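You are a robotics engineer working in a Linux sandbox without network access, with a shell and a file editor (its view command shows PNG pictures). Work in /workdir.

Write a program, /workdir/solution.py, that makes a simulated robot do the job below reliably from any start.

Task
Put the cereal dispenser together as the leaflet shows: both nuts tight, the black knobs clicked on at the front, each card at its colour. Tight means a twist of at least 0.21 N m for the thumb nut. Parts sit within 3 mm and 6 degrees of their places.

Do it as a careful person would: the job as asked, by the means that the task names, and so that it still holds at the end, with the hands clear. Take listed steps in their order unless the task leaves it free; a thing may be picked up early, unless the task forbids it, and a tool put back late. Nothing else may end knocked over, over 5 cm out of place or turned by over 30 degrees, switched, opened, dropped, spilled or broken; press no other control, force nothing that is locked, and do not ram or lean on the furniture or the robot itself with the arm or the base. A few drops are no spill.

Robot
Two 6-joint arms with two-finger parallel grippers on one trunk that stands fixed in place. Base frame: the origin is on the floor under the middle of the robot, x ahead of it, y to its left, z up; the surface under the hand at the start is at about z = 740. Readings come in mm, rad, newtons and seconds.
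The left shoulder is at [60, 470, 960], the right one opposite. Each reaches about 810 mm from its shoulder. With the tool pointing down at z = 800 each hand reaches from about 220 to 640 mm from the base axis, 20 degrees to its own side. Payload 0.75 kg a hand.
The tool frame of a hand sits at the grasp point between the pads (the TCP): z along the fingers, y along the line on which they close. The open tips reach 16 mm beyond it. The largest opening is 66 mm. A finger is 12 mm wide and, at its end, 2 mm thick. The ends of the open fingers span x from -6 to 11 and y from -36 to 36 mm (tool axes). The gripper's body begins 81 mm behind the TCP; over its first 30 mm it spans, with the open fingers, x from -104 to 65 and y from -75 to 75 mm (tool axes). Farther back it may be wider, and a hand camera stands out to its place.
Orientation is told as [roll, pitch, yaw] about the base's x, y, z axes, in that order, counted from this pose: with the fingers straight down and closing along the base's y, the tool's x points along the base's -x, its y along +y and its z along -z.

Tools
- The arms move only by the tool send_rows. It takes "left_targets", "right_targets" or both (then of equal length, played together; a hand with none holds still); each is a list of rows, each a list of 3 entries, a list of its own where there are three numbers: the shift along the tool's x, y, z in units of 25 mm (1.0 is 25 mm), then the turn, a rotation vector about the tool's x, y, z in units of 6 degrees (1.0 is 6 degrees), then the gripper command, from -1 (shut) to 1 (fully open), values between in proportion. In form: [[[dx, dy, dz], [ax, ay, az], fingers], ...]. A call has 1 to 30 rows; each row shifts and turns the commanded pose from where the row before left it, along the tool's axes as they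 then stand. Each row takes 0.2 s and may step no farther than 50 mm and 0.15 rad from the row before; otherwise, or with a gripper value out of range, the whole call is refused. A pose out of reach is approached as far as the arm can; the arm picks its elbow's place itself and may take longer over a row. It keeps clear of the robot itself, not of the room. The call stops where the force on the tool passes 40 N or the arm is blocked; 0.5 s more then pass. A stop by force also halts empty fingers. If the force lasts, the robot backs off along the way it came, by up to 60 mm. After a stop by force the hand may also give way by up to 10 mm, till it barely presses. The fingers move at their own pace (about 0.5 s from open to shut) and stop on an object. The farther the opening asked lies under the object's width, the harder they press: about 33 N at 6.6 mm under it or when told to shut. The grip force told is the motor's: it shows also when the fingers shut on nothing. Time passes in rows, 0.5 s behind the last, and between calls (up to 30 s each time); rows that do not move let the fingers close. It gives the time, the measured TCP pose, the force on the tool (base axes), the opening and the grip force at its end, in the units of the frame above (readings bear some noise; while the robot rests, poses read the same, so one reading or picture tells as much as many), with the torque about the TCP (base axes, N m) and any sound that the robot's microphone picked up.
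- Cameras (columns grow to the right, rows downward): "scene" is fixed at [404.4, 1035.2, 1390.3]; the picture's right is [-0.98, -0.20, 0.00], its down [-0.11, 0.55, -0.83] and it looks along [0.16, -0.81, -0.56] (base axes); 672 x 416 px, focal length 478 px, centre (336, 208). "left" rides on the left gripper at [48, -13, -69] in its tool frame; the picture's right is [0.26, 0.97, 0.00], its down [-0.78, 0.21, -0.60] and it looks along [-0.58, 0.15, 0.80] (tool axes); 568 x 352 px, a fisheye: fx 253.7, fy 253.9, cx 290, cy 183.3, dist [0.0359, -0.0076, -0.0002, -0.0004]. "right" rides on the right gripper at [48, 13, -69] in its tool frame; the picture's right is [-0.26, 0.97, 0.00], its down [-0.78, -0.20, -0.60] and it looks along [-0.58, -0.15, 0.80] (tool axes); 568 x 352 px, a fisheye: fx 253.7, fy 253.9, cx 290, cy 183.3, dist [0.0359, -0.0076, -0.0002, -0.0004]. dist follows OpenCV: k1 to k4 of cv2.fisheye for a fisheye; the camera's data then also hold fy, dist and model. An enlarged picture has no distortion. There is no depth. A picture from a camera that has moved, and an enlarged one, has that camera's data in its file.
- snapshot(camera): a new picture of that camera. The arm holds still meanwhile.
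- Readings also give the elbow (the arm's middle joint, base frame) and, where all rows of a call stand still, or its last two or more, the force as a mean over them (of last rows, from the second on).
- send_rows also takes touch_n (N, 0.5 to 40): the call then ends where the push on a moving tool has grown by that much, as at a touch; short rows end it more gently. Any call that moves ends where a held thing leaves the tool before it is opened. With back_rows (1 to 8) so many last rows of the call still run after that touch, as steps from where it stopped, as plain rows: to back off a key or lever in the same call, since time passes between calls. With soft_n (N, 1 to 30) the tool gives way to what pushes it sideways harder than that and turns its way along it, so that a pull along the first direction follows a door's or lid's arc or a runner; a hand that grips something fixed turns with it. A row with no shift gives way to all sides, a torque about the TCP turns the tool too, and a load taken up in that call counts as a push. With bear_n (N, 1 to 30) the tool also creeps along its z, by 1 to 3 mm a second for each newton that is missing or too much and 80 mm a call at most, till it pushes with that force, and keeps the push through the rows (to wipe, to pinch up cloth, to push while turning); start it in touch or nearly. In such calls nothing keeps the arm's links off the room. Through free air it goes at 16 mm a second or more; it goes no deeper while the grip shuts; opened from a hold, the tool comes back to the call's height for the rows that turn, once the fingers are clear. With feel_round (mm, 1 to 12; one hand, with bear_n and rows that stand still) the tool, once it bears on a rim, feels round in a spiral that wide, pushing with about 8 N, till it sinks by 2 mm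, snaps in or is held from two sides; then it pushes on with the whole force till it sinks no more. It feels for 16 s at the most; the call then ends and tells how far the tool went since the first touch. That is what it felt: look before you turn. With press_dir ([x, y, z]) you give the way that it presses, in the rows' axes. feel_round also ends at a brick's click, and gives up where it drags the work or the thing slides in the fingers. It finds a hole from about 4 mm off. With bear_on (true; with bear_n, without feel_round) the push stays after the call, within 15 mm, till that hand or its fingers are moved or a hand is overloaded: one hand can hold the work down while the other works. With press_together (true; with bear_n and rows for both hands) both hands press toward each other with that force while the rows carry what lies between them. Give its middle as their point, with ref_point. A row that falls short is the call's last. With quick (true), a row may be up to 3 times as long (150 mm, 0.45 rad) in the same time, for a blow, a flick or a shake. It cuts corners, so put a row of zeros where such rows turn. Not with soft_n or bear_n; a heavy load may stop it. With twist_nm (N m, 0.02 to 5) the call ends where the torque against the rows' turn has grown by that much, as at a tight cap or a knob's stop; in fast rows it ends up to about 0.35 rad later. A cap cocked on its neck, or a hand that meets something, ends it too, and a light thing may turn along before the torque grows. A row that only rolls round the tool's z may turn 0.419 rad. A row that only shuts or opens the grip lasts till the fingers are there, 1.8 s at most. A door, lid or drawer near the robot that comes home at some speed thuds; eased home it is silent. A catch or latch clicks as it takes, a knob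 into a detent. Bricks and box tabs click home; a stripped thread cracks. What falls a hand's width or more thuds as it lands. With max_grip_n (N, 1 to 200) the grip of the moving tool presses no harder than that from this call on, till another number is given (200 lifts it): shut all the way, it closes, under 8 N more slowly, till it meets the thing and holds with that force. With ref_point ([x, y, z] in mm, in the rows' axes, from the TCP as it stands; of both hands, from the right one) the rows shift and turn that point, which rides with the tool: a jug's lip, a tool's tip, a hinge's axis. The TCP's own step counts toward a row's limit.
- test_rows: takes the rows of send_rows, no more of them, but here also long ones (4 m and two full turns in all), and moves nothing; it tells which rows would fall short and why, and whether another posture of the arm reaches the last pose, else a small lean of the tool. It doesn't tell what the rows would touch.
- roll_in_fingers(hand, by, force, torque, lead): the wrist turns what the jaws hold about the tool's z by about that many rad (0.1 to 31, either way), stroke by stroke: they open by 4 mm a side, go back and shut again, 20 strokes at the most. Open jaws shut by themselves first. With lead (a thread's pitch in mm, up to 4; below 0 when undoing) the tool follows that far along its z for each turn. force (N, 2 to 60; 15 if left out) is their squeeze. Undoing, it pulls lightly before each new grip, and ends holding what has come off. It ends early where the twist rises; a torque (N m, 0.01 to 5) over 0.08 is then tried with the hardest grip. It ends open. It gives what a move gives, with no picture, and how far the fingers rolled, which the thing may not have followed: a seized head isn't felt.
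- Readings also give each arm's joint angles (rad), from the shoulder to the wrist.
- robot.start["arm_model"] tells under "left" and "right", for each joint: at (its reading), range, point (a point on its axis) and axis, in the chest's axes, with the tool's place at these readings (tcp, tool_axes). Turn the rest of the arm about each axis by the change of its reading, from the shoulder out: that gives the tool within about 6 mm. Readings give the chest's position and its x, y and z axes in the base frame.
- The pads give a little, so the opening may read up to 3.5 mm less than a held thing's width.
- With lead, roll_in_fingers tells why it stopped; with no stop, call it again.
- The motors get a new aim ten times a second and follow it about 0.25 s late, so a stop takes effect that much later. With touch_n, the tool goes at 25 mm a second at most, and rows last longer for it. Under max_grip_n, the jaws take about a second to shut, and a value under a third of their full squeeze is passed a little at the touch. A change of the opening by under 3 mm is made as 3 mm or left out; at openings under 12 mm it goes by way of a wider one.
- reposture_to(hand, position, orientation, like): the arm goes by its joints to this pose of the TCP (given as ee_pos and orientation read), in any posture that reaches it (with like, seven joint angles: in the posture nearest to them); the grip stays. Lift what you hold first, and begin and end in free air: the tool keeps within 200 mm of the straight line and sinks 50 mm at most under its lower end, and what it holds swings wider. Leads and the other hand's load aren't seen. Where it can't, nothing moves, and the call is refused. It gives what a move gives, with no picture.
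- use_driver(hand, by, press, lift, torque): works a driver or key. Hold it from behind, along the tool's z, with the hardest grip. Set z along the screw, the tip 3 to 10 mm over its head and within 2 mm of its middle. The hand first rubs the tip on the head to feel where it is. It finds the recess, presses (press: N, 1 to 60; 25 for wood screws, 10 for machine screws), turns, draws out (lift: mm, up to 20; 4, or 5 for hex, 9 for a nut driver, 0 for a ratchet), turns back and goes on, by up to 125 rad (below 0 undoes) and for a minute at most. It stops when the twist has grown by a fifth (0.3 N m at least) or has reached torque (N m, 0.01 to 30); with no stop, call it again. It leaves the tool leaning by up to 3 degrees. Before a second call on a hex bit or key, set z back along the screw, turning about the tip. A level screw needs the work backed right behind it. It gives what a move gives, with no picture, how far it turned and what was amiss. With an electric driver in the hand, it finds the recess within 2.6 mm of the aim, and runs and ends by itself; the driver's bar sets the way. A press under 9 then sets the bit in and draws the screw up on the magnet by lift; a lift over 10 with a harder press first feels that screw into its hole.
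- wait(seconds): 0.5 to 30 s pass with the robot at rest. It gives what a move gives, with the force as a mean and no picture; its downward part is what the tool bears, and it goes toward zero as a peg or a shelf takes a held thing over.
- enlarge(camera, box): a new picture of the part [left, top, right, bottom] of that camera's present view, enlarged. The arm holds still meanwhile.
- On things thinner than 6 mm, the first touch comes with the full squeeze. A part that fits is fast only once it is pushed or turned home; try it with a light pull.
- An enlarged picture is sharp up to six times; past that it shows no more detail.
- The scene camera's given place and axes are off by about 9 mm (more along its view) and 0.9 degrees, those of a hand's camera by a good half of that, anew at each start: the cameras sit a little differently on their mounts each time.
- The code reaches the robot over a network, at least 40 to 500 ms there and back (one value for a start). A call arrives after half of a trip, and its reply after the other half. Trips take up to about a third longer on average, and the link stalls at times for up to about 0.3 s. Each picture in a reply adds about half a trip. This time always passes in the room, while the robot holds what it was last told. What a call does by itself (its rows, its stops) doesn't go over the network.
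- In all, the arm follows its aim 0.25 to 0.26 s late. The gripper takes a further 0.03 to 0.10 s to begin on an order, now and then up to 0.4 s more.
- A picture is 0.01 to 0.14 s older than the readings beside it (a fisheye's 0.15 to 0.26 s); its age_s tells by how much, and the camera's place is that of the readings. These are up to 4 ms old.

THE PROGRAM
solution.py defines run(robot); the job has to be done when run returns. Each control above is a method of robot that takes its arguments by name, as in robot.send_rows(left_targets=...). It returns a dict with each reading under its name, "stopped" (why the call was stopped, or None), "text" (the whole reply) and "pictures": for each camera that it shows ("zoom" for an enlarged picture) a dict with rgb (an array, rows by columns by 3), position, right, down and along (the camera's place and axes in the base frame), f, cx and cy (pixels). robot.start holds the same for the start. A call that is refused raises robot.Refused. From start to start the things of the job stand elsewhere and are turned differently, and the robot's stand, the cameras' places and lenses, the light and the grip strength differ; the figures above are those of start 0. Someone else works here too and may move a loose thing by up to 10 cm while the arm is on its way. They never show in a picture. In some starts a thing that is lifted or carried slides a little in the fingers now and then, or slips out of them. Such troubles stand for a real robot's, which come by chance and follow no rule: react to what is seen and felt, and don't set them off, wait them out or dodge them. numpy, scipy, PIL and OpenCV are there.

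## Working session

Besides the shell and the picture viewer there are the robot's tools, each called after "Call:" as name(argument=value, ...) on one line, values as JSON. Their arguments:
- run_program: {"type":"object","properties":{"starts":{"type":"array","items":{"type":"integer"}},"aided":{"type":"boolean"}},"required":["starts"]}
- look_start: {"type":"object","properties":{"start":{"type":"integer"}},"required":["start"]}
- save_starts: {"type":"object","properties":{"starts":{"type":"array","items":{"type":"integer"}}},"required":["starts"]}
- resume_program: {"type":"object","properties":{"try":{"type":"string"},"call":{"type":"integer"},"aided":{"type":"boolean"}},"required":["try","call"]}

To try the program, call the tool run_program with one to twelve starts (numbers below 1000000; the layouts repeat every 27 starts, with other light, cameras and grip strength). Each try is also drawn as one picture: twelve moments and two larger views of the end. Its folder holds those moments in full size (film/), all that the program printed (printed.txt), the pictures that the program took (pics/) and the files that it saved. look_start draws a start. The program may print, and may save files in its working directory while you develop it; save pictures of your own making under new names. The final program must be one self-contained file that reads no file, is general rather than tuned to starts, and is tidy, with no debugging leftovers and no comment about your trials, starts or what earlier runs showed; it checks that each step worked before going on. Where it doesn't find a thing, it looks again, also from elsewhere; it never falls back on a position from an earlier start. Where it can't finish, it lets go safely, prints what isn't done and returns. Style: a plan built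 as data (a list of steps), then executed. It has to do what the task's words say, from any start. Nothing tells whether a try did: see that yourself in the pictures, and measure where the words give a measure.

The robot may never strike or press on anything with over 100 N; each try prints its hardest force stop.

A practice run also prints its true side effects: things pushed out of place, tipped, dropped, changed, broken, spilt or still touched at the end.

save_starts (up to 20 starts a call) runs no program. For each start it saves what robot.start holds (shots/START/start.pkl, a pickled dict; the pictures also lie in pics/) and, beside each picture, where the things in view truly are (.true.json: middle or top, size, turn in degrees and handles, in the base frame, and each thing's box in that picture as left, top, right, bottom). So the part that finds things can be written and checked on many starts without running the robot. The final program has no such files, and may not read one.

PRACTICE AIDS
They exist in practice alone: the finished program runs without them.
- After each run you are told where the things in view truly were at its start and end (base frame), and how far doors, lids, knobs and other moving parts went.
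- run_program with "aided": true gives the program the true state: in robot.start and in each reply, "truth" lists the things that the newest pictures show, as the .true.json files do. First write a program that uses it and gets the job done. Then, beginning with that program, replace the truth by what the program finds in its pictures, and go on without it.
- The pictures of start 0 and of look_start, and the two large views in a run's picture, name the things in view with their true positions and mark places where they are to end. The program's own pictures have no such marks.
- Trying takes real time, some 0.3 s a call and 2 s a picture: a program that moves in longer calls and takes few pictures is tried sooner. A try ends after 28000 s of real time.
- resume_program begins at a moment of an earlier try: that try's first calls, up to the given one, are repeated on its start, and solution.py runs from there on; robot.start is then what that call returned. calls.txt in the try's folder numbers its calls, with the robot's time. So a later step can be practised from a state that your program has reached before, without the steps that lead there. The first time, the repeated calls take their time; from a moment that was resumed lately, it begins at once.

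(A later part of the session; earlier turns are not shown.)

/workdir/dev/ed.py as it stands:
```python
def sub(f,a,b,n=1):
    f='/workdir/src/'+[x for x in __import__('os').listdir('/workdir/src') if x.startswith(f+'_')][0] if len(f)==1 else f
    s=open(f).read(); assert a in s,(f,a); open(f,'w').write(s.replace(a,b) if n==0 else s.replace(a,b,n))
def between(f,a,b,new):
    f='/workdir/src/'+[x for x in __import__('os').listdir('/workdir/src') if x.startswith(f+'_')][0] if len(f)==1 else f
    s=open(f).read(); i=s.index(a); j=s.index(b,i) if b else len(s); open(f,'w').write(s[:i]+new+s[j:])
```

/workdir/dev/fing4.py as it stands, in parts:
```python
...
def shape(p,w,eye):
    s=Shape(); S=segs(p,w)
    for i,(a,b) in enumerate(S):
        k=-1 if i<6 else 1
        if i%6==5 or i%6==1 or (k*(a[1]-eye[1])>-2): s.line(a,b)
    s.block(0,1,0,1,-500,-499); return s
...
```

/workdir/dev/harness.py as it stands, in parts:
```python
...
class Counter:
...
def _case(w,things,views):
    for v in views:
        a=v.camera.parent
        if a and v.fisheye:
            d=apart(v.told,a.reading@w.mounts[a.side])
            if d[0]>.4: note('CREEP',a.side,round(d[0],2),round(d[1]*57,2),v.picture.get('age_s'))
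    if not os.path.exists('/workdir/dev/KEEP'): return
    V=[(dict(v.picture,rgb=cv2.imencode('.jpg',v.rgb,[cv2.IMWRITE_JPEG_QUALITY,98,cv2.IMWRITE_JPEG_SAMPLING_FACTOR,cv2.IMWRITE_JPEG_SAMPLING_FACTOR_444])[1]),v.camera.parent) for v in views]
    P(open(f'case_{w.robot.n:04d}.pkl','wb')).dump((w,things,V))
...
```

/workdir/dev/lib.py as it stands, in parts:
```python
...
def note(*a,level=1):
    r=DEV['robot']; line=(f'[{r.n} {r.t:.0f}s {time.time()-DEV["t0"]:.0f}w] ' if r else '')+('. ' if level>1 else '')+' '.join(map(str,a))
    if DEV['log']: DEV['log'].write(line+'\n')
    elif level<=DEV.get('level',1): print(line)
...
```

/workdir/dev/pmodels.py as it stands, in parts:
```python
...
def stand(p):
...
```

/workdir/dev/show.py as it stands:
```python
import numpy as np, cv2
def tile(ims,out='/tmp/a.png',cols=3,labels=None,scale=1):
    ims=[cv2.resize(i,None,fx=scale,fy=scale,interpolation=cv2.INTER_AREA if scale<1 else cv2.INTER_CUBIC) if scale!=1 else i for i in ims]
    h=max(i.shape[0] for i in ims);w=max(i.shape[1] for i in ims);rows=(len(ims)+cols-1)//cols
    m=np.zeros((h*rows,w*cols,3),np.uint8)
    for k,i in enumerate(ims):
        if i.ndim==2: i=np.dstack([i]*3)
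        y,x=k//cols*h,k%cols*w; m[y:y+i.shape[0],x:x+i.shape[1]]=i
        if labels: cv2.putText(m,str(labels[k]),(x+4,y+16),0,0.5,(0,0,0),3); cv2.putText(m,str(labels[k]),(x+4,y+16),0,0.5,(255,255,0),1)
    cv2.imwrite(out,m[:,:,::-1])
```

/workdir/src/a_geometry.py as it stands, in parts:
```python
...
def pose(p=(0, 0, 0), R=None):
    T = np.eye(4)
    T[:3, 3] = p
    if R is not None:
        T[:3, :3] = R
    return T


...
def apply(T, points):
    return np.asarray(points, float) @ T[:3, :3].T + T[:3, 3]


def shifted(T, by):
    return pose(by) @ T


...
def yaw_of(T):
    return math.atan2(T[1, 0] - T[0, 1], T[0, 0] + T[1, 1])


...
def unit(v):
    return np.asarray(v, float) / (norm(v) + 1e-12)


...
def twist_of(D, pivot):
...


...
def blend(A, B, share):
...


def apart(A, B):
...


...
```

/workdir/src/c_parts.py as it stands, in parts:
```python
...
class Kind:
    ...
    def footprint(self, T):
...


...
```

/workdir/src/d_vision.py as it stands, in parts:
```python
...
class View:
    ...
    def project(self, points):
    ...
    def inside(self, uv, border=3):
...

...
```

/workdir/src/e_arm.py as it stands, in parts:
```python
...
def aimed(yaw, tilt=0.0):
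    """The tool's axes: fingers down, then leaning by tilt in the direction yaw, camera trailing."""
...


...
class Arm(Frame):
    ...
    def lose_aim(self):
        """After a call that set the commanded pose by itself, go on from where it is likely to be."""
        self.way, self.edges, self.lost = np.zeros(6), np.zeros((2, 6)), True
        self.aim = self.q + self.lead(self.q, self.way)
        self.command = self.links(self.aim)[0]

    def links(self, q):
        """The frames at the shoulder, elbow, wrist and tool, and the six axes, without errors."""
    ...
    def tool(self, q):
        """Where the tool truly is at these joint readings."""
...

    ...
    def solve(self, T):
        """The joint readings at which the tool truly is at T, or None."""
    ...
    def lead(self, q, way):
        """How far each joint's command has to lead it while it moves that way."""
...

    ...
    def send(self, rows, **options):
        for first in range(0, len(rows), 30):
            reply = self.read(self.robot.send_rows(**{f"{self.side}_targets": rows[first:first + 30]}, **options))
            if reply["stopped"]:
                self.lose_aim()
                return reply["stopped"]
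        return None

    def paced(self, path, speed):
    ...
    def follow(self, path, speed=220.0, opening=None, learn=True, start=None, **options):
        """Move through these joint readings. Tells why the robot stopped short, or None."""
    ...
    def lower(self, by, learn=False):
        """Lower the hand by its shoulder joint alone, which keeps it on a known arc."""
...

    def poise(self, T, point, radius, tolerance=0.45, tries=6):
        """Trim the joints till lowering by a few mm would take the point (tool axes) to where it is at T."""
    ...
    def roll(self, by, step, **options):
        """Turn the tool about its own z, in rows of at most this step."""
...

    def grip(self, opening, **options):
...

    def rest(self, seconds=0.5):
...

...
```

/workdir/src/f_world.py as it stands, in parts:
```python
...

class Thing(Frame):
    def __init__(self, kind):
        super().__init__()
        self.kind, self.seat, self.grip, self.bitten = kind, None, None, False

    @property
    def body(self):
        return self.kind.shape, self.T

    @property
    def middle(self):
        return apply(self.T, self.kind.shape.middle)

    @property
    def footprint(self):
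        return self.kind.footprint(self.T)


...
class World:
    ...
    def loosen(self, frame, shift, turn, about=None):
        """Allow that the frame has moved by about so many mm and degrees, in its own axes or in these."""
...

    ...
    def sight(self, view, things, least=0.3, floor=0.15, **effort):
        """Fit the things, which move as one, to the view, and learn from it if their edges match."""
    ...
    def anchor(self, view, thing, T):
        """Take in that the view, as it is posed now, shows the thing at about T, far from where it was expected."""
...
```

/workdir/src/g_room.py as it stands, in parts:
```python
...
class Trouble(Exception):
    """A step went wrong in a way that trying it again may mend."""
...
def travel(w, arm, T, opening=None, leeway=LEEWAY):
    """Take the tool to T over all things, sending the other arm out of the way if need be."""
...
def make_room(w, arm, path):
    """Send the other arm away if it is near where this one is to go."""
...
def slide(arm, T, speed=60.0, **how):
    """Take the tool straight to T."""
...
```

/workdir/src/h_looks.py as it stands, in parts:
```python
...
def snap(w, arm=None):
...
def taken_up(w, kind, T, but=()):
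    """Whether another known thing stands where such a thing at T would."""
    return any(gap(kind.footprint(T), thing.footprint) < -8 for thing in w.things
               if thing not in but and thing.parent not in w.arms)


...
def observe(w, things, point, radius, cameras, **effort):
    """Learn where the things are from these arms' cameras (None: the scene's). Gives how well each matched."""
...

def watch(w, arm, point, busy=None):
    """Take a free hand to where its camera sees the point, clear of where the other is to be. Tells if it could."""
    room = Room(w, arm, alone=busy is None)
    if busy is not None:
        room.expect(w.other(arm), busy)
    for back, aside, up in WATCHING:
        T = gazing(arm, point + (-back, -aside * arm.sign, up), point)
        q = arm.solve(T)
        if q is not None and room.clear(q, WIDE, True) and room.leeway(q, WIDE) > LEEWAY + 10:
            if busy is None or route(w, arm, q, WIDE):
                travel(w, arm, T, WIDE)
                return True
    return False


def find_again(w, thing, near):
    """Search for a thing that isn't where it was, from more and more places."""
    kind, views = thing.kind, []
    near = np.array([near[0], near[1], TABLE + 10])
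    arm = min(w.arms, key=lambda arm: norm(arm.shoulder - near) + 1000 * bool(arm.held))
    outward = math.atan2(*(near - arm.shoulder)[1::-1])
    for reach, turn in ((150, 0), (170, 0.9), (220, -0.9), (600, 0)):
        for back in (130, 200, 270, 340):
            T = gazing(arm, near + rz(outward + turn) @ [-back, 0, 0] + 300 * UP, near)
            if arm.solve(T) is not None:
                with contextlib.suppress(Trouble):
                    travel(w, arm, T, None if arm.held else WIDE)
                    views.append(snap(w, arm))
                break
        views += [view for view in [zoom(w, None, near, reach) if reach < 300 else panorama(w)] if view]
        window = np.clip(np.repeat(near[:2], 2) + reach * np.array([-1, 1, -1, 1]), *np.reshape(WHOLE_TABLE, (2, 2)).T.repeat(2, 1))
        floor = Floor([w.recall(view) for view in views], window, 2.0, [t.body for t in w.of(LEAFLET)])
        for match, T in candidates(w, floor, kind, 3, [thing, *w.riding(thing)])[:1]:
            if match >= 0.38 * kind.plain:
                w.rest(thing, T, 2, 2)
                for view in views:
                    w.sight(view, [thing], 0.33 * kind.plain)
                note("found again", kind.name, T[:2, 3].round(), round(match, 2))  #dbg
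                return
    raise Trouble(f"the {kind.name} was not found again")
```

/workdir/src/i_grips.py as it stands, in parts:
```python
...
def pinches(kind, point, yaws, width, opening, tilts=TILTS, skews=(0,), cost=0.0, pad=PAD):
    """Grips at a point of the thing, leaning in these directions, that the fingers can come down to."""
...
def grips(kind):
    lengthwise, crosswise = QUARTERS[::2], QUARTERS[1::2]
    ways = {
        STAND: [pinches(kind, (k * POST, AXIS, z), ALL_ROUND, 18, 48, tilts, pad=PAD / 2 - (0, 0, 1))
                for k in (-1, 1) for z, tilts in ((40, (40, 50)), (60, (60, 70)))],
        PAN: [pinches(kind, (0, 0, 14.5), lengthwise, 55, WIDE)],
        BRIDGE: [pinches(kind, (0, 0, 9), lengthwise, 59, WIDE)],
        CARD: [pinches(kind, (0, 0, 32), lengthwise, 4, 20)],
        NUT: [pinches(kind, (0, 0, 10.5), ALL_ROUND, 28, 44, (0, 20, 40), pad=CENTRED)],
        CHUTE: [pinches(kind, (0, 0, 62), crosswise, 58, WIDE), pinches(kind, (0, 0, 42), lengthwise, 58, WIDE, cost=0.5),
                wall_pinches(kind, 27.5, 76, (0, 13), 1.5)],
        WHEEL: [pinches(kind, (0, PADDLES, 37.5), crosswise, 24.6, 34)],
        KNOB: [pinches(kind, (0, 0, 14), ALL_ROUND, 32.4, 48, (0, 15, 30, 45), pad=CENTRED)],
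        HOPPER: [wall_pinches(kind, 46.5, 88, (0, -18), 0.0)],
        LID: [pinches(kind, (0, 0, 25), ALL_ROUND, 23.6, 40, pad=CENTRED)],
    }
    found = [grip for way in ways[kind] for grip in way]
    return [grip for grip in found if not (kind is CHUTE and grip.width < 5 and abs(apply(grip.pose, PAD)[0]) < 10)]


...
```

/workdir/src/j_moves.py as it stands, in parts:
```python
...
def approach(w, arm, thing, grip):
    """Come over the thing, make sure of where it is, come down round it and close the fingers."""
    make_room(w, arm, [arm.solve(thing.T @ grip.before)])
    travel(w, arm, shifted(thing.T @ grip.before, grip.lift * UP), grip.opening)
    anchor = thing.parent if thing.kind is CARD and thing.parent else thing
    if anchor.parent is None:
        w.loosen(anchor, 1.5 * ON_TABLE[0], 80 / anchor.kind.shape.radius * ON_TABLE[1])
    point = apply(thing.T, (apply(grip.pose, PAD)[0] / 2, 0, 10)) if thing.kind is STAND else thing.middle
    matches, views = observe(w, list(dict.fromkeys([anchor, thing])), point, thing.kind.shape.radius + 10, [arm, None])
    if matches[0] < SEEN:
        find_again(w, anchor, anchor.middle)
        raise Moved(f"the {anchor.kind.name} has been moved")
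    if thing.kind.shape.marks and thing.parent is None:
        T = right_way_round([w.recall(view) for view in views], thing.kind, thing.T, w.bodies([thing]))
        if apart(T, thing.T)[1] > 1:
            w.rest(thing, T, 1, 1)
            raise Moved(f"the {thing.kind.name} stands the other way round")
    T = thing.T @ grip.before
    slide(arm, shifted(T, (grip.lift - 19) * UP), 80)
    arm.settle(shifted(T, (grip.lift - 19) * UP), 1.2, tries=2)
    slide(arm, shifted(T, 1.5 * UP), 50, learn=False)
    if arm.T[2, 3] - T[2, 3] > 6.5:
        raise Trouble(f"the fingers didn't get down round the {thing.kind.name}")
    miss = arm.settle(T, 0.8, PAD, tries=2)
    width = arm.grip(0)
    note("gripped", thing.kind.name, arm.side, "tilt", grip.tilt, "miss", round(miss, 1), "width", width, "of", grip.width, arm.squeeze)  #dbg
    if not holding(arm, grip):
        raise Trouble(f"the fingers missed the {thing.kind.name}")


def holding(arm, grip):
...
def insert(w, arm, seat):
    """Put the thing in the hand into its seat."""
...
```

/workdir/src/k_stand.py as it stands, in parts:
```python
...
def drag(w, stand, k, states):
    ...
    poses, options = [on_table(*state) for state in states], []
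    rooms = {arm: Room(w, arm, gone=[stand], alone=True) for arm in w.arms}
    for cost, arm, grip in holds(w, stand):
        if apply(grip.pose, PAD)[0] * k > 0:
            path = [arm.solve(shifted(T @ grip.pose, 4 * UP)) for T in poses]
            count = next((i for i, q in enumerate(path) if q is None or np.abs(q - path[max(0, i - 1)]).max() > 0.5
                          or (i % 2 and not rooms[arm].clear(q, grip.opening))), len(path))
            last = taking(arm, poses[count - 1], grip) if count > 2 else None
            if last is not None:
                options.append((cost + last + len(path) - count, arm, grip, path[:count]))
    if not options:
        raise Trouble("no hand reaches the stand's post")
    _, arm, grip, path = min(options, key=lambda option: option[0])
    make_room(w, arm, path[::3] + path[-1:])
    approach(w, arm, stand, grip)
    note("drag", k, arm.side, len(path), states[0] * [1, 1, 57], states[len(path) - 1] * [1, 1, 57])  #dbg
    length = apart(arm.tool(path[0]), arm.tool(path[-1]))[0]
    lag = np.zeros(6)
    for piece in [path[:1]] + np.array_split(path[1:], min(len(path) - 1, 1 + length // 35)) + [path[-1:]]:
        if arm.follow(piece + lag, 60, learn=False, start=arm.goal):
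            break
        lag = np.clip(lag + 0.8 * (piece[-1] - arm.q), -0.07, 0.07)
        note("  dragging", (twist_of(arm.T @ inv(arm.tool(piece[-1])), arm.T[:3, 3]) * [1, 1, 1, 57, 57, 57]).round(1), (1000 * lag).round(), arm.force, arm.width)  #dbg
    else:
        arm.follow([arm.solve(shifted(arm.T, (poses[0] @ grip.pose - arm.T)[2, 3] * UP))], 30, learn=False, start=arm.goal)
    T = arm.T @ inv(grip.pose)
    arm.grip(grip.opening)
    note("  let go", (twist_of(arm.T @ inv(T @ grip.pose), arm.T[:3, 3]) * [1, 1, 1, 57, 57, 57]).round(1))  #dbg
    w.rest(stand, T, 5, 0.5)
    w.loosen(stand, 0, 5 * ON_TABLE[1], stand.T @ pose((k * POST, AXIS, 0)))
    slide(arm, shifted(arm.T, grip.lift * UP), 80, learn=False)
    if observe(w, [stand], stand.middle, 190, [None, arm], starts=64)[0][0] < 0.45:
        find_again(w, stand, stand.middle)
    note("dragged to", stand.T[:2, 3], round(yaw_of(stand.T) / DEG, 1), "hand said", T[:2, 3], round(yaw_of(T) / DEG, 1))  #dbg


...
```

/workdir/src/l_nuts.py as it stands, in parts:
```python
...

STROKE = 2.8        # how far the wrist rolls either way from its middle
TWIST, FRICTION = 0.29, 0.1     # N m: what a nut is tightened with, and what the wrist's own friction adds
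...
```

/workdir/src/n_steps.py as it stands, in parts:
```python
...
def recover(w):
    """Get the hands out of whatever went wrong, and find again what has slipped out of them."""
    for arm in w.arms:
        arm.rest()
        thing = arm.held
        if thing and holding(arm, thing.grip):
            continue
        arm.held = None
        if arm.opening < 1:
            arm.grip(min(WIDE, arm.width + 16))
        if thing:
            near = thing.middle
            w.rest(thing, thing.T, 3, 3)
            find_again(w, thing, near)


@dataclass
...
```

```bash
cd /workdir/dev && cat > /tmp/p1.py <<'EOF'
import sys; sys.path.insert(0,'/workdir/dev')
from ed import *
sub('e','''        """After a call that set the commanded pose by itself, go on from where it is likely to be."""
        self.way, self.edges, self.lost = np.zeros(6), np.zeros((2, 6)), True
        self.aim = self.q + self.lead(self.q, self.way)
        self.command = self.links(self.aim)[0]
''','''        """After a stop, the robot goes on from about where the tool is."""
        self.way, self.edges, self.lost = np.zeros(6), np.zeros((2, 6)), True
        self.aim, self.goal, self.command = self.q, self.q, self.reading
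''')
sub('e','''        self.lose_aim()
        angles =''','''        self.lose_aim()
        self.aim = self.q + self.lead(self.q, self.way)
        self.command = self.links(self.aim)[0]
        angles =''')
sub('f','''class Thing(Frame):
    def __init__(self, kind):
        super().__init__()
        self.kind, self.seat, self.grip, self.bitten = kind, None, None, False
''','''class Thing(Frame):
    seat = grip = None      # where it has been put, and how it is or was held
    turned = 0.0            # how far a nut has been screwed on

    def __init__(self, kind):
        super().__init__()
        self.kind = kind
''')
between('l','STROKE =',None,'''STROKE = 7 * math.pi / 8        # how far the wrist rolls either way from its middle
FREE_RUN = 2 * math.pi * THREAD / PITCH - 1.6       # how far a nut is sure to turn before it meets the bridge
TWIST = 0.28        # N m, beyond the wrist's own friction


def round_nut(nut, yaw):
    """The tool's pose with the nut between the pads."""
    R = nut.parent.T[:3, :3] @ aimed(yaw - yaw_of(nut.parent.T))
    return pose(apply(nut.T, (0, 0, 10)) - R @ CENTRED, R)


def take_hold(w, arm, nut):
    """With the open fingers round the nut, wind the wrist back, centre it anew and grip."""
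    arm.jog(np.zeros(6), learn=False)
    arm.roll(-STROKE - arm.sign * arm.aim[5], 0.41)
    w.loosen(nut.parent, ON_TABLE[0], 0.4 * ON_TABLE[1])
    if max(observe(w, [*w.of(BRIDGE), nut], nut.middle, 45, [arm, None])[0]) < 0.25:
        raise Trouble("the nut was not seen on its stud")
    T = round_nut(nut, yaw_of(arm.T @ pose(R=DOWN)))
    miss = twist_of(inv(T) @ arm.T, CENTRED)
    if norm(miss[:2]) > 1 or abs(miss[2]) > 1.5 or norm(miss[3:5]) > 1.3 * DEG:
        arm.poise(T, CENTRED, 5, 0.6, 4)
        arm.lower(arm.T[2, 3] - T[2, 3])
    if not 24 < arm.grip(0) < 30:
        raise Trouble("the fingers missed the nut")
    arm.lower(0.6)
    note("hold nut", (twist_of(inv(T) @ arm.T, CENTRED) * [1, 1, 1, 57, 57, 57]).round(1), arm.width, arm.squeeze, "turned", round(nut.turned, 2))  #dbg


def stroke(arm, nut, felt):
    """Turn the nut on till the stroke ends, it is tight or the fingers slip. Gives the most twist that it took.

    Near the end it goes in small steps, and the torques felt after them are added to the list."""
    start, twist, biting = arm.T, 0.0, 0
    while (left := STROKE - arm.sign * arm.aim[5]) > 0.05:
        before, step = arm.q[5], min(left, max(0.07, FREE_RUN - nut.turned))
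        stopped = arm.roll(step, 0.3, **({"twist_nm": 0.22} if step > 0.3 else {}))
        turn = min(arm.sign * (arm.q[5] - before), FREE_RUN + 1.6 - nut.turned)
        nut.turned, nut.local = nut.turned + turn, nut.local @ pose((0, 0, -PITCH * turn / 2 / math.pi))
        if step < 0.1:
            felt.append(-arm.torque @ arm.T[:3, 2])
            twist = max(twist, felt[-1] - np.clip(np.median(felt[:9]), 0.05, 0.16))
            biting += twist > 0.1
        note("twist", round(step, 2), round(nut.turned, 2), round(-arm.torque @ arm.T[:3, 2], 2), round(twist, 2), arm.width, (twist_of(inv(start) @ arm.T, CENTRED)[:3]).round(1), level=2)  #dbg
        if stopped or twist >= TWIST or biting > 9 or norm((arm.T - start)[:2, 3]) > 3.5 or arm.width < 24:
            break
    return twist


def tighten(w, nut):
    """Screw down a nut that sits on its stud. Gives the twist that it was left with."""
    arm = min(w.arms, key=lambda arm: norm(arm.shoulder - nut.middle))
    poses = [shifted(round_nut(nut, yaw), 30 * UP) for yaw in ALL_ROUND]
    reached = [(q, T) for T in poses if (q := arm.solve(T)) is not None]
    if not reached:
        raise Trouble("the nut is out of reach")
    make_room(w, arm, [q for q, _ in reached[::2]])
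    T = min(reached, key=lambda way: abs(arm.sign * way[0][5] + 2.4))[1]
    travel(w, arm, T, 44)
    observe(w, [nut.parent, *w.of(BRIDGE), nut], nut.middle, 70, [arm, None])
    slide(arm, shifted(round_nut(nut, yaw_of(T @ pose(R=DOWN))), 4 * UP), 50)
    twist, felt = 0.0, []
    for _ in range(12):
        take_hold(w, arm, nut)
        twist = max(twist, stroke(arm, nut, felt))
        arm.grip(44)
        note("stroke", round(twist, 2), round(nut.turned, 2))  #dbg
        if twist >= TWIST:
            break
    slide(arm, shifted(arm.T, 35 * UP), 70, learn=False)
    if twist < TWIST - 0.04:
        raise Trouble("the nut is not tight")
    return twist
''')
sub('i','''        STAND: [pinches(kind, (k * POST, AXIS, z), ALL_ROUND, 18, 48, tilts, pad=PAD / 2 - (0, 0, 1))
                for k in (-1, 1) for z, tilts in ((40, (40, 50)), (60, (60, 70)))],
        PAN: [pinches(kind, (0, 0, 14.5), lengthwise, 55, WIDE)],''','''        STAND: [pinches(kind, (k * POST, AXIS, z), ALL_ROUND, 18, 48, tilts, pad=PAD * [0.5, 0, 0] - depth * UP)
                for k in (-1, 1) for z, depth, tilts in ((46, 6, (40, 50)), (62, 6, (60, 70)))],
        PAN: [pinches(kind, (0, 0, 16), lengthwise, 55, WIDE)],''')
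sub('h','''def watch(w, arm, point, busy=None):''','''def steady(w, arm, but):
    """Correct the arm's errors by the other things that its camera sees from here."""
    view = snap(w, arm)
    for thing in w.things:
        if thing not in but and thing.parent is None and thing.kind not in (LEAFLET, HOPPER, PAN):
            if norm(thing.middle - view.T[:3, 3]) < 400 and view.inside(view.project(thing.middle), 20):
                w.loosen(thing, 0.7 * ON_TABLE[0], 0.5 * ON_TABLE[1])
                found = w.sight(view, [thing], 0.5, 0.3, most=300, starts=8)
                note("steady", thing.kind.name, round(found.match, 2), found.count, (twist_of(found.move, thing.middle) * [1, 1, 1, 57, 57, 57]).round(1), level=2)  #dbg


def watch(w, arm, point, busy=None):''')
sub('j','''    anchor = thing.parent if thing.kind is CARD and thing.parent else thing
    if anchor.parent is None:
''','''    anchor = thing.parent if thing.kind is CARD and thing.parent else thing
    steady(w, arm, [anchor])
    if anchor.parent is None:
''')
EOF
python3 /tmp/p1.py && cat > /tmp/t.py <<'EOF'
import sys; sys.path.insert(0,'/workdir/dev')
from lib import *
from collections import Counter
print(Counter(g.tilt for g in grips(STAND)))
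EOF
python3 /tmp/t.py; W=220 ./lg 025_start36 'drag|gripped stand|TROUBLE' | head -50
```

```text
Counter({40: 48, 50: 48, 60: 48, 70: 48})
== 025_start36
[45 82s] drags (1, ([458., -101., -178.]), ['bridge', 'pan', 'nut']) (-1, ([412., -32., -137.]), ['bridge', 'pan', 'nut']) (-1, ([378., -7., -115.]), ['bridge', 'pan', 'nut']) (1, ([424., -12., -91.]), ['bridge', 'pan', 
[64 130s] drags (1, ([458., -101., -178.]), ['pan', 'nut']) (-1, ([412., -32., -137.]), ['pan', 'nut']) (-1, ([378., -7., -115.]), ['pan', 'nut']) (1, ([424., -12., -91.]), ['pan', 'hopper', 'nut'])
[81 158s] drags (1, ([458., -100., -178.]), ['nut']) (-1, ([413., -31., -137.]), ['nut']) (-1, ([378., -7., -115.]), ['nut']) (1, ([424., -12., -91.]), ['hopper', 'nut'])
[98 184s] drags (1, ([458., -100., -178.]), []) (-1, ([413., -31., -137.]), []) (-1, ([378., -7., -115.]), []) (1, ([424., -12., -91.]), ['hopper'])
[109 204s] gripped stand right tilt 40 miss 0.7 width 17.6 of 18 30.4
[109 204s] drag 1 right 14 [627.82 -98.06 -177.11] [458.24 -100.29 -178.14]
[110 205s] dragging [-0.7 -0.2 -5.5 -0.3 0.2 0.2] [-0. -9. 1. 7. 3. -5.] [14.5 10.8 -14.3] 17.6
[111 207s] dragging [7.8 -9.4 -2.2 -0.3 0. -1.2] [18. -14. 3. 8. 1. -5.] [17.2 9.1 -13.8] 17.6
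[121 221s] dragged to [600.42 -105.18] -177.7 hand said [553.01 -91.06] -177.7
[121 221s] drags (1, ([431., -108., -178.]), []) (-1, ([390., 3., -122.]), []) (1, ([438., -27., -93.]), ['hopper']) (-1, ([431., -0., -89.]), ['hopper'])
[131 238s] gripped stand right tilt 40 miss 0.7 width 17.6 of 18 30.8
[131 238s] drag 1 right 14 [600.42 -105.18 -176.81] [430.91 -107.76 -177.99]
[132 239s] dragging [0.5 1.4 -3.5 0. 0.2 -0.1] [-0. -9. 8. -2. 0. 0.] [12.6 16.8 -14. ] 17.6
[133 241s] dragging [6.9 -4.6 2.1 -0.3 -0.5 0.1] [12. -7. 7. 10. 4. 4.] [17.3 10.3 -12.1] 17.6
[143 255s] dragged to [568.65 -116.84] -178.8 hand said [521.95 -104.55] -178.1
[143 255s] drags (1, ([399., -118., -178.]), []) (-1, ([415., -31., -140.]), []) (-1, ([377., -6., -116.]), []) (1, ([424., -12., -91.]), ['hopper'])
[151 270s] gripped stand right tilt 40 miss 1.6 width 17.6 of 18 31.3
[151 270s] drag 1 right 14 [568.65 -116.84 -177.86] [398.89 -118.22 -178.49]
[152 271s] dragging [1.2 -0.7 -4.8 -0.3 0.2 0.2] [2. -10. 3. 3. 4. 2.] [13.7 14.5 -13.9] 17.6
[153 273s] dragging [4.5 -4.8 0.3 -0. -0. -0.4] [13. -8. -0. 7. 7. 2.] [15.9 10.6 -13.2] 17.6
[163 288s] dragged to [516.28 -129.76] 179.6 hand said [485. -113.41] -179.2
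[163 288s] drags (1, ([416., -129., 179.]), []) (-1, ([431., -43., 218.]), []) (-1, ([389., 2., 249.]), []) (1, ([423., -12., 268.]), ['hopper'])
[175 312s] gripped stand left tilt 40 miss 1.0 width 17.6 of 18 30.4
[175 312s] drag 1 left 14 [516.28 -129.76 178.63] [416.22 -129.41 178.78]
[176 314s] dragging [-0.1 0.2 -0.8 -0.2 0.1 0.3] [-0. 0. -3. 2. 4. -6.] [0.9 -2.8 -1.4] 17.6
[177 316s] dragging [23.9 13.3 -2.4 0.2 -0.2 2. ] [31. -3. -4. 5. 7. -4.] [10.9 -1.7 -2.4] 17.6
[178 318s] dragging [20.5 13.3 -3.4 0.7 -0.1 2. ] [59. -3. -12. 17. 6. -12.] [21.2 -10. -4.1] 17.9
[206 354s] TROUBLE stand within reach the stand was not found again
[208 359s] TROUBLE stand within reach no way was found to bring the stand within reach
[210 361s] TROUBLE stand within reach no way was found to bring the stand within reach
[212 363s] TROUBLE stand within reach no way was found to bring the stand within reach
[214 365s] TROUBLE stand within reach no way was found to bring the stand within reach
[216 367s] TROUBLE stand within reach no way was found to bring the stand within reach
```

```bash
cd /workdir/dev && cat > /tmp/p2.py <<'EOF'
import sys; sys.path.insert(0,'/workdir/dev')
from ed import *
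sub('h','''gap(kind.footprint(T), thing.footprint) < -8 for thing in w.things''','''gap(kind.footprint(T), thing.footprint) < -max(8, kind.shape.radius / 5) for thing in w.things''')
sub('f','''    turned = 0.0 ''','''    missing = False
    turned = 0.0 ''')
sub('h','''    kind, views = thing.kind, []
''','''    kind, views, thing.missing = thing.kind, [], True
''')
sub('h','''                note("found again"''','''                thing.missing = False
                note("found again"''')
sub('n','''        if thing:
            near = thing.middle
            w.rest(thing, thing.T, 3, 3)
            find_again(w, thing, near)
''','''        if thing:
            w.rest(thing, thing.T, 3, 3).missing = True
    for thing in w.things:
        if thing.missing:
            find_again(w, thing, thing.middle)
''')
sub('k','''            if last is not None:
                options.append((cost + last + len(path) - count, arm, grip, path[:count]))''','''            if last is not None:
                ends = [T @ grip.pose for T in (poses[0], poses[count - 1])]
                across = unit(ends[1][:3, 3] - ends[0][:3, 3]) @ ends[0][:3, 1]      # a pull along the fingers may slip
                options.append((cost + last + len(path) - count - 3 * abs(across), arm, grip, path[:count]))''')
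between('k','''    lag = np.zeros(6)
''','''    slide(arm, shifted(arm.T, grip.lift * UP), 80''','''    lag, slipped = np.zeros(6), 0.0
    for piece in [path[:1]] + np.array_split(path[1:], min(len(path) - 1, 1 + length // 35)) + [path[-1:]]:
        if arm.follow(piece + lag, 60, learn=False, start=arm.goal) or not holding(arm, grip):
            slipped = 35.0
            break
        lag = np.clip(lag + 0.8 * (piece[-1] - arm.q), -0.07, 0.07)
        note("  dragging", (twist_of(arm.T @ inv(arm.tool(piece[-1])), arm.T[:3, 3]) * [1, 1, 1, 57, 57, 57]).round(1), (1000 * lag).round(), arm.force, arm.width)  #dbg
    else:
        arm.follow([arm.solve(shifted(arm.T, (poses[0] @ grip.pose - arm.T)[2, 3] * UP))], 30, learn=False, start=arm.goal)
    T = arm.T @ inv(grip.pose)
    T = blend(T, stand.T, min(0.7, slipped / (1 + apart(T, stand.T)[0])))
    arm.grip(grip.opening)
    note("  let go", (twist_of(arm.T @ inv(T @ grip.pose), arm.T[:3, 3]) * [1, 1, 1, 57, 57, 57]).round(1))  #dbg
    w.rest(stand, T, 6 + slipped / 3, 0.5)
    w.loosen(stand, 0, 5 * ON_TABLE[1], stand.T @ pose((k * POST, AXIS, 0)))
''')
EOF
python3 /tmp/p2.py && python3 -c "
import sys; sys.path.insert(0,'/workdir/dev')
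import harness" && cat /workdir/solution.py
```

```text
import sys
sys.path.insert(0,'/workdir/dev')
from harness import *
def run(robot):
    drive(robot)
```

Call:
run_program(starts=[38,28,46,36,33,30], aided=true)

```text
start 38: the program ran to its end; ended at 1867 s after 1157 calls; force stops 2, the hardest at 40 N; side effects: cd lid1 is still touched; picture: runs/026_start38/film.png
truly, at the start (base frame, mm): cereal stand middle [645.0, -172.0, 806.0], turned -22.0 degrees; crumb pan middle [314.0, -181.0, 749.0], turned -88.0 degrees; bridge board middle [424.0, -149.0, 746.0], turned -90.0 degrees; cereal chute middle [473.0, 48.0, 782.0], turned -99.0 degrees; paddle wheel middle [370.0, 85.0, 760.0], turned -60.0 degrees; cereal hopper middle [603.0, 99.0, 789.0], turned -18.0 degrees; hopper lid middle [600.0, 255.0, 756.0], turned 135.0 degrees; cereal chute middle [320.0, -474.0, 782.0], turned 74.0 degrees; paddle wheel middle [344.0, -391.0, 760.0], turned -92.0 degrees; cereal hopper middle [628.0, -421.0, 789.0], turned -62.0 degrees; hopper lid middle [691.0, -586.0, 756.0], turned -127.0 degrees; name card middle [457.0, -441.0, 766.0], turned -93.0 degrees; name card middle [505.0, -443.0, 766.0], turned -93.0 degrees; thumb nut middle [301.0, -31.0, 747.0], turned -9.0 degrees; wheel knob middle [487.0, 148.0, 751.0], turned -85.0 degrees; thumb nut middle [317.0, -324.0, 747.0], turned -117.0 degrees
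truly, at the end (base frame, mm): cereal stand middle [427.0, -5.0, 806.0], turned -90.0 degrees; crumb pan middle [446.0, -5.0, 756.0], turned -90.0 degrees; bridge board middle [448.0, -4.0, 851.0], turned -90.0 degrees; cereal chute middle [448.0, 53.0, 875.0], turned -90.0 degrees; paddle wheel middle [439.0, 53.0, 888.0], turned -90.0 degrees; cereal hopper middle [448.0, 53.0, 958.0], turned 0.0 degrees; hopper lid middle [448.0, 53.0, 1016.0], turned 90.0 degrees; cereal chute middle [165.0, -109.0, 75.0], turned -124.0 degrees; paddle wheel middle [742.0, -327.0, 760.0], turned -26.0 degrees; cereal hopper middle [448.0, -70.0, 906.0], turned 0.0 degrees; hopper lid middle [292.0, -468.0, 1031.0], turned -116.0 degrees; name card middle [373.0, 53.0, 769.0], turned -90.0 degrees; name card middle [374.0, -63.0, 769.0], turned -90.0 degrees; thumb nut middle [446.0, 120.0, 864.0], turned 13.0 degrees; wheel knob middle [496.0, 358.0, 751.0], turned -37.0 degrees; thumb nut middle [448.0, -130.0, 864.0], turned -137.0 degrees
A thumb nut is tight with 0.31 N m.
A thumb nut is tight with 0.29 N m.
right hopper on its chute: the right arm stopped: stopped in row 5 (right hand): the held thing left the tool; the commanded pose is now the measured one
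right hopper on its chute: the hopper has been moved
right lid on its hopper: the stand has been moved
right lid on its hopper: the stand has been moved
right lid on its hopper: the stand has been moved
right lid on its hopper: the stand has been moved
right lid on its hopper: the stand has been moved
right lid on its hopper: the stand has been moved

start 28: the program ran to its end; ended at 1445 s after 969 calls; force stops 6, the hardest at 44 N; side effects: cd chute0 is still touched; picture: runs/026_start28/film.png
truly, at the start (base frame, mm): cereal stand middle [535.0, -70.0, 806.0], turned -90.0 degrees; crumb pan middle [315.0, -88.0, 749.0], turned -87.0 degrees; bridge board middle [402.0, -104.0, 746.0], turned -88.0 degrees; cereal chute middle [596.0, 130.0, 782.0], turned -129.0 degrees; paddle wheel middle [330.0, 158.0, 760.0], turned -59.0 degrees; cereal hopper middle [681.0, -62.0, 789.0], turned 23.0 degrees; hopper lid middle [584.0, 302.0, 756.0], turned 178.0 degrees; cereal chute middle [317.0, -362.0, 782.0], turned -164.0 degrees; paddle wheel middle [380.0, -285.0, 760.0], turned -90.0 degrees; cereal hopper middle [713.0, -240.0, 789.0], turned -66.0 degrees; hopper lid middle [616.0, -441.0, 756.0], turned 59.0 degrees; name card middle [461.0, -515.0, 766.0], turned -84.0 degrees; name card middle [508.0, -510.0, 766.0], turned -84.0 degrees; thumb nut middle [310.0, 70.0, 747.0], turned -59.0 degrees; wheel knob middle [448.0, 188.0, 751.0], turned 15.0 degrees; thumb nut middle [292.0, -241.0, 747.0], turned -90.0 degrees
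truly, at the end (base frame, mm): cereal stand middle [425.0, 5.0, 806.0], turned -92.0 degrees; crumb pan middle [444.0, 5.0, 756.0], turned -92.0 degrees; bridge board middle [446.0, 4.0, 851.0], turned -92.0 degrees; cereal chute middle [583.0, 302.0, 804.0], turned -138.0 degrees; paddle wheel middle [576.0, 310.0, 817.0], turned -138.0 degrees; cereal hopper middle [444.0, 66.0, 906.0], turned 87.0 degrees; hopper lid middle [589.0, 301.0, 756.0], turned 178.0 degrees; cereal chute middle [444.0, -53.0, 875.0], turned 88.0 degrees; paddle wheel middle [439.0, 80.0, 889.0], turned 78.0 degrees; cereal hopper middle [444.0, -52.0, 958.0], turned -2.0 degrees; hopper lid middle [616.0, -441.0, 756.0], turned 59.0 degrees; name card middle [373.0, 65.0, 769.0], turned -92.0 degrees; name card middle [369.0, -51.0, 769.0], turned -92.0 degrees; thumb nut middle [449.0, 129.0, 864.0], turned -36.0 degrees; wheel knob middle [448.0, 188.0, 751.0], turned 15.0 degrees; thumb nut middle [440.0, -121.0, 864.0], turned -100.0 degrees
A thumb nut is tight with 0.29 N m.
A thumb nut is tight with 0.35 N m.
left hopper on its chute: the right arm stopped: stopped in row 4 (right hand): the held thing left the tool; the commanded pose is now the measured one
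left hopper on its chute: the hopper has been moved
left lid on its hopper: the left arm stopped: stopped in row 6 (left hand): the force on the tool passed its limit at 40 N (the readings are from after the stop); the commanded pose is now the measured one
left lid on its hopper: the left arm stopped: stopped in row 6 (left hand): the force on the tool passed its limit at 44 N (the readings are from after the stop); the commanded pose is now the measured one
left lid on its hopper: the left arm stopped: stopped in row 7 (left hand): the force on the tool passed its limit at 40 N (the readings are from after the stop); the commanded pose is now the measured one
left lid on its hopper: the left arm stopped: stopped in row 7 (left hand): the force on the tool passed its limit at 40 N (the readings are from after the stop); the commanded pose is now the measured one
left lid on its hopper: the left arm stopped: stopped in row 8 (left hand): the force on the tool passed its limit at 40 N (the readings are from after the stop); the commanded pose is now the measured one
left lid on its hopper: the left arm stopped: stopped in row 7 (left hand): the force on the tool passed its limit at 40 N (the readings are from after the stop); the commanded pose is now the measured one

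start 46: the program ran to its end; ended at 662 s after 381 calls; force stops 2, the hardest at 40 N; side effects: none; picture: runs/026_start46/film.png
truly, at the start (base frame, mm): cereal stand middle [580.0, 40.0, 806.0], turned 176.0 degrees; crumb pan middle [282.0, 31.0, 749.0], turned -90.0 degrees; bridge board middle [376.0, 58.0, 746.0], turned -88.0 degrees; cereal chute middle [310.0, 420.0, 782.0], turned 23.0 degrees; paddle wheel middle [318.0, 320.0, 760.0], turned -68.0 degrees; cereal hopper middle [548.0, 245.0, 789.0], turned -172.0 degrees; hopper lid middle [444.0, 425.0, 756.0], turned -69.0 degrees; cereal chute middle [313.0, -253.0, 782.0], turned 24.0 degrees; paddle wheel middle [401.0, -145.0, 760.0], turned -97.0 degrees; cereal hopper middle [615.0, -129.0, 789.0], turned 56.0 degrees; hopper lid middle [638.0, -296.0, 756.0], turned -129.0 degrees; name card middle [397.0, -349.0, 766.0], turned -74.0 degrees; name card middle [443.0, -335.0, 766.0], turned -74.0 degrees; thumb nut middle [316.0, 236.0, 747.0], turned 163.0 degrees; wheel knob middle [386.0, 248.0, 751.0], turned -175.0 degrees; thumb nut middle [252.0, -183.0, 747.0], turned 4.0 degrees
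truly, at the end (base frame, mm): cereal stand middle [412.0, 5.0, 806.0], turned -93.0 degrees; crumb pan middle [432.0, 5.0, 756.0], turned -93.0 degrees; bridge board middle [488.0, 566.0, 746.0], turned -15.0 degrees; cereal chute middle [310.0, 420.0, 782.0], turned 23.0 degrees; paddle wheel middle [318.0, 320.0, 760.0], turned -68.0 degrees; cereal hopper middle [548.0, 245.0, 789.0], turned -172.0 degrees; hopper lid middle [444.0, 425.0, 756.0], turned -69.0 degrees; cereal chute middle [313.0, -253.0, 782.0], turned 24.0 degrees; paddle wheel middle [294.0, -360.0, 760.0], turned -75.0 degrees; cereal hopper middle [615.0, -129.0, 789.0], turned 56.0 degrees; hopper lid middle [638.0, -296.0, 756.0], turned -129.0 degrees; name card middle [361.0, 66.0, 769.0], turned -93.0 degrees; name card middle [441.0, -336.0, 766.0], turned -73.0 degrees; thumb nut middle [316.0, 236.0, 747.0], turned 163.0 degrees; wheel knob middle [386.0, 248.0, 751.0], turned -175.0 degrees; thumb nut middle [252.0, -183.0, 747.0], turned 4.0 degrees
stand within reach: the pan has been moved
right card in its slot: the rack has been moved
right card in its slot: the fingers missed the card
right card in its slot: the fingers missed the card
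right card in its slot: the fingers missed the card
right card in its slot: the fingers missed the card
right card in its slot: the fingers missed the card

start 36: the program ran to its end; ended at 1361 s after 934 calls; force stops 0; side effects: cd wheel1 is still touched; cd chute0 is still touched; picture: runs/026_start36/film.png
truly, at the start (base frame, mm): cereal stand middle [622.0, -99.0, 806.0], turned -178.0 degrees; crumb pan middle [305.0, -14.0, 749.0], turned -90.0 degrees; bridge board middle [405.0, 11.0, 746.0], turned -91.0 degrees; cereal chute middle [390.0, 280.0, 782.0], turned 176.0 degrees; paddle wheel middle [339.0, 207.0, 760.0], turned -93.0 degrees; cereal hopper middle [570.0, 158.0, 789.0], turned 148.0 degrees; hopper lid middle [527.0, 431.0, 756.0], turned 159.0 degrees; cereal chute middle [477.0, -527.0, 782.0], turned -20.0 degrees; paddle wheel middle [364.0, -238.0, 760.0], turned -79.0 degrees; cereal hopper middle [557.0, -245.0, 789.0], turned 177.0 degrees; hopper lid middle [635.0, -431.0, 756.0], turned 159.0 degrees; name card middle [323.0, -357.0, 766.0], turned -83.0 degrees; name card middle [371.0, -351.0, 766.0], turned -83.0 degrees; thumb nut middle [316.0, 130.0, 747.0], turned -99.0 degrees; wheel knob middle [467.0, 206.0, 751.0], turned 4.0 degrees; thumb nut middle [367.0, -167.0, 747.0], turned -27.0 degrees
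truly, at the end (base frame, mm): cereal stand middle [422.0, -2.0, 806.0], turned -90.0 degrees; crumb pan middle [441.0, -3.0, 756.0], turned 90.0 degrees; bridge board middle [443.0, -2.0, 851.0], turned 90.0 degrees; cereal chute middle [374.0, 62.0, 941.0], turned -149.0 degrees; paddle wheel middle [372.0, 67.0, 956.0], turned -146.0 degrees; cereal hopper middle [271.0, 327.0, 789.0], turned -180.0 degrees; hopper lid middle [527.0, 431.0, 756.0], turned 159.0 degrees; cereal chute middle [442.0, -61.0, 875.0], turned -90.0 degrees; paddle wheel middle [281.0, -472.0, 1020.0], turned -90.0 degrees; cereal hopper middle [557.0, -245.0, 789.0], turned 177.0 degrees; hopper lid middle [635.0, -431.0, 756.0], turned 159.0 degrees; name card middle [369.0, 57.0, 769.0], turned -90.0 degrees; name card middle [368.0, -59.0, 769.0], turned -91.0 degrees; thumb nut middle [443.0, 123.0, 864.0], turned -82.0 degrees; wheel knob middle [467.0, 206.0, 751.0], turned 4.0 degrees; thumb nut middle [441.0, -127.0, 864.0], turned -93.0 degrees
stand within reach: the stand has been moved
A thumb nut is tight with 0.33 N m.
A thumb nut is tight with 0.28 N m.
left chute in the bridge: the stand has been moved
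right wheel in its chute: the stand was not found again
right wheel in its chute: the stand was not found again
right wheel in its chute: the stand was not found again
right wheel in its chute: the stand was not found again
right wheel in its chute: the stand was not found again
right wheel in its chute: the stand was not found again

start 33: the program ran to its end; ended at 1442 s after 1028 calls; force stops 0; side effects: cd wheel0 is still touched; cd wheel1 is still touched; cd chute0 is still touched; picture: runs/026_start33/film.png
truly, at the start (base frame, mm): cereal stand middle [594.0, -126.0, 806.0], turned -29.0 degrees; crumb pan middle [280.0, -107.0, 749.0], turned -90.0 degrees; bridge board middle [371.0, -132.0, 746.0], turned -97.0 degrees; cereal chute middle [302.0, 231.0, 782.0], turned -179.0 degrees; paddle wheel middle [347.0, 114.0, 760.0], turned -98.0 degrees; cereal hopper middle [581.0, 89.0, 789.0], turned 108.0 degrees; hopper lid middle [557.0, 269.0, 756.0], turned -110.0 degrees; cereal chute middle [441.0, -330.0, 782.0], turned -105.0 degrees; paddle wheel middle [318.0, -351.0, 760.0], turned -106.0 degrees; cereal hopper middle [609.0, -371.0, 789.0], turned -82.0 degrees; hopper lid middle [566.0, -542.0, 756.0], turned 97.0 degrees; name card middle [312.0, -477.0, 766.0], turned -86.0 degrees; name card middle [360.0, -473.0, 766.0], turned -86.0 degrees; thumb nut middle [253.0, 85.0, 747.0], turned 97.0 degrees; wheel knob middle [458.0, 102.0, 751.0], turned -65.0 degrees; thumb nut middle [288.0, -265.0, 747.0], turned -82.0 degrees
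truly, at the end (base frame, mm): cereal stand middle [412.0, -6.0, 806.0], turned -88.0 degrees; crumb pan middle [432.0, -4.0, 756.0], turned -87.0 degrees; bridge board middle [433.0, -6.0, 851.0], turned -88.0 degrees; cereal chute middle [369.0, 59.0, 949.0], turned -150.0 degrees; paddle wheel middle [366.0, 65.0, 964.0], turned -153.0 degrees; cereal hopper middle [581.0, 89.0, 789.0], turned 108.0 degrees; hopper lid middle [557.0, 269.0, 756.0], turned -110.0 degrees; cereal chute middle [435.0, -65.0, 875.0], turned -88.0 degrees; paddle wheel middle [273.0, -470.0, 1020.0], turned -90.0 degrees; cereal hopper middle [609.0, -371.0, 789.0], turned -82.0 degrees; hopper lid middle [566.0, -542.0, 756.0], turned 97.0 degrees; name card middle [356.0, 49.0, 769.0], turned -88.0 degrees; name card middle [361.0, -66.0, 769.0], turned -88.0 degrees; thumb nut middle [428.0, 120.0, 864.0], turned 117.0 degrees; wheel knob middle [426.0, 229.0, 751.0], turned -21.0 degrees; thumb nut middle [437.0, -130.0, 864.0], turned -68.0 degrees
A thumb nut is tight with 0.32 N m.
A thumb nut is tight with 0.36 N m.
right wheel in its chute: the stand was not found again
right wheel in its chute: the stand was not found again
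right wheel in its chute: the stand was not found again
right wheel in its chute: the stand was not found again
right wheel in its chute: the stand was not found again
right wheel in its chute: the stand was not found again

start 30: the program ran to its end; ended at 1512 s after 1037 calls; force stops 0; side effects: cd wheel0 is still touched; cd wheel1 is still touched; cd chute0 is still touched; picture: runs/026_start30/film.png
truly, at the start (base frame, mm): cereal stand middle [621.0, -138.0, 806.0], turned 176.0 degrees; crumb pan middle [313.0, -86.0, 749.0], turned -84.0 degrees; bridge board middle [410.0, -100.0, 746.0], turned -95.0 degrees; cereal chute middle [336.0, 237.0, 782.0], turned 100.0 degrees; paddle wheel middle [397.0, 130.0, 760.0], turned -118.0 degrees; cereal hopper middle [529.0, 137.0, 789.0], turned -120.0 degrees; hopper lid middle [484.0, 384.0, 756.0], turned -15.0 degrees; cereal chute middle [519.0, -270.0, 782.0], turned 49.0 degrees; paddle wheel middle [384.0, -329.0, 760.0], turned -95.0 degrees; cereal hopper middle [690.0, -310.0, 789.0], turned -73.0 degrees; hopper lid middle [592.0, -519.0, 756.0], turned 136.0 degrees; name card middle [344.0, -462.0, 766.0], turned -64.0 degrees; name card middle [387.0, -441.0, 766.0], turned -64.0 degrees; thumb nut middle [324.0, 53.0, 747.0], turned -95.0 degrees; wheel knob middle [460.0, 241.0, 751.0], turned -132.0 degrees; thumb nut middle [306.0, -260.0, 747.0], turned 66.0 degrees
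truly, at the end (base frame, mm): cereal stand middle [426.0, 2.0, 806.0], turned -92.0 degrees; crumb pan middle [445.0, 1.0, 756.0], turned -92.0 degrees; bridge board middle [445.0, 2.0, 851.0], turned -92.0 degrees; cereal chute middle [385.0, 67.0, 935.0], turned 29.0 degrees; paddle wheel middle [382.0, 74.0, 950.0], turned -152.0 degrees; cereal hopper middle [577.0, 233.0, 789.0], turned -120.0 degrees; hopper lid middle [484.0, 384.0, 756.0], turned -15.0 degrees; cereal chute middle [443.0, -57.0, 875.0], turned 87.0 degrees; paddle wheel middle [293.0, -477.0, 1024.0], turned -89.0 degrees; cereal hopper middle [690.0, -310.0, 789.0], turned -73.0 degrees; hopper lid middle [592.0, -519.0, 756.0], turned 136.0 degrees; name card middle [374.0, 63.0, 769.0], turned -93.0 degrees; name card middle [369.0, -54.0, 769.0], turned -93.0 degrees; thumb nut middle [451.0, 126.0, 864.0], turned -7.0 degrees; wheel knob middle [460.0, 241.0, 751.0], turned -132.0 degrees; thumb nut middle [440.0, -124.0, 864.0], turned 57.0 degrees
stand within reach: the bridge has been moved
stand within reach: the left arm stopped: stopped in row 6 (left hand): the held thing left the tool; the commanded pose is now the measured one
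stand within reach: the stand has been moved
A thumb nut is tight with 0.30 N m.
right thumb nut tight: the nut was not seen on its stud
right thumb nut tight: the nut was not seen on its stud
A thumb nut is tight with 0.29 N m.
left chute in the bridge: the stand has been moved
right wheel in its chute: the stand has been moved
right wheel in its chute: the stand was not found again
right wheel in its chute: the stand was not found again
right wheel in its chute: the stand was not found again
right wheel in its chute: the stand was not found again
right wheel in its chute: the stand was not found again
```

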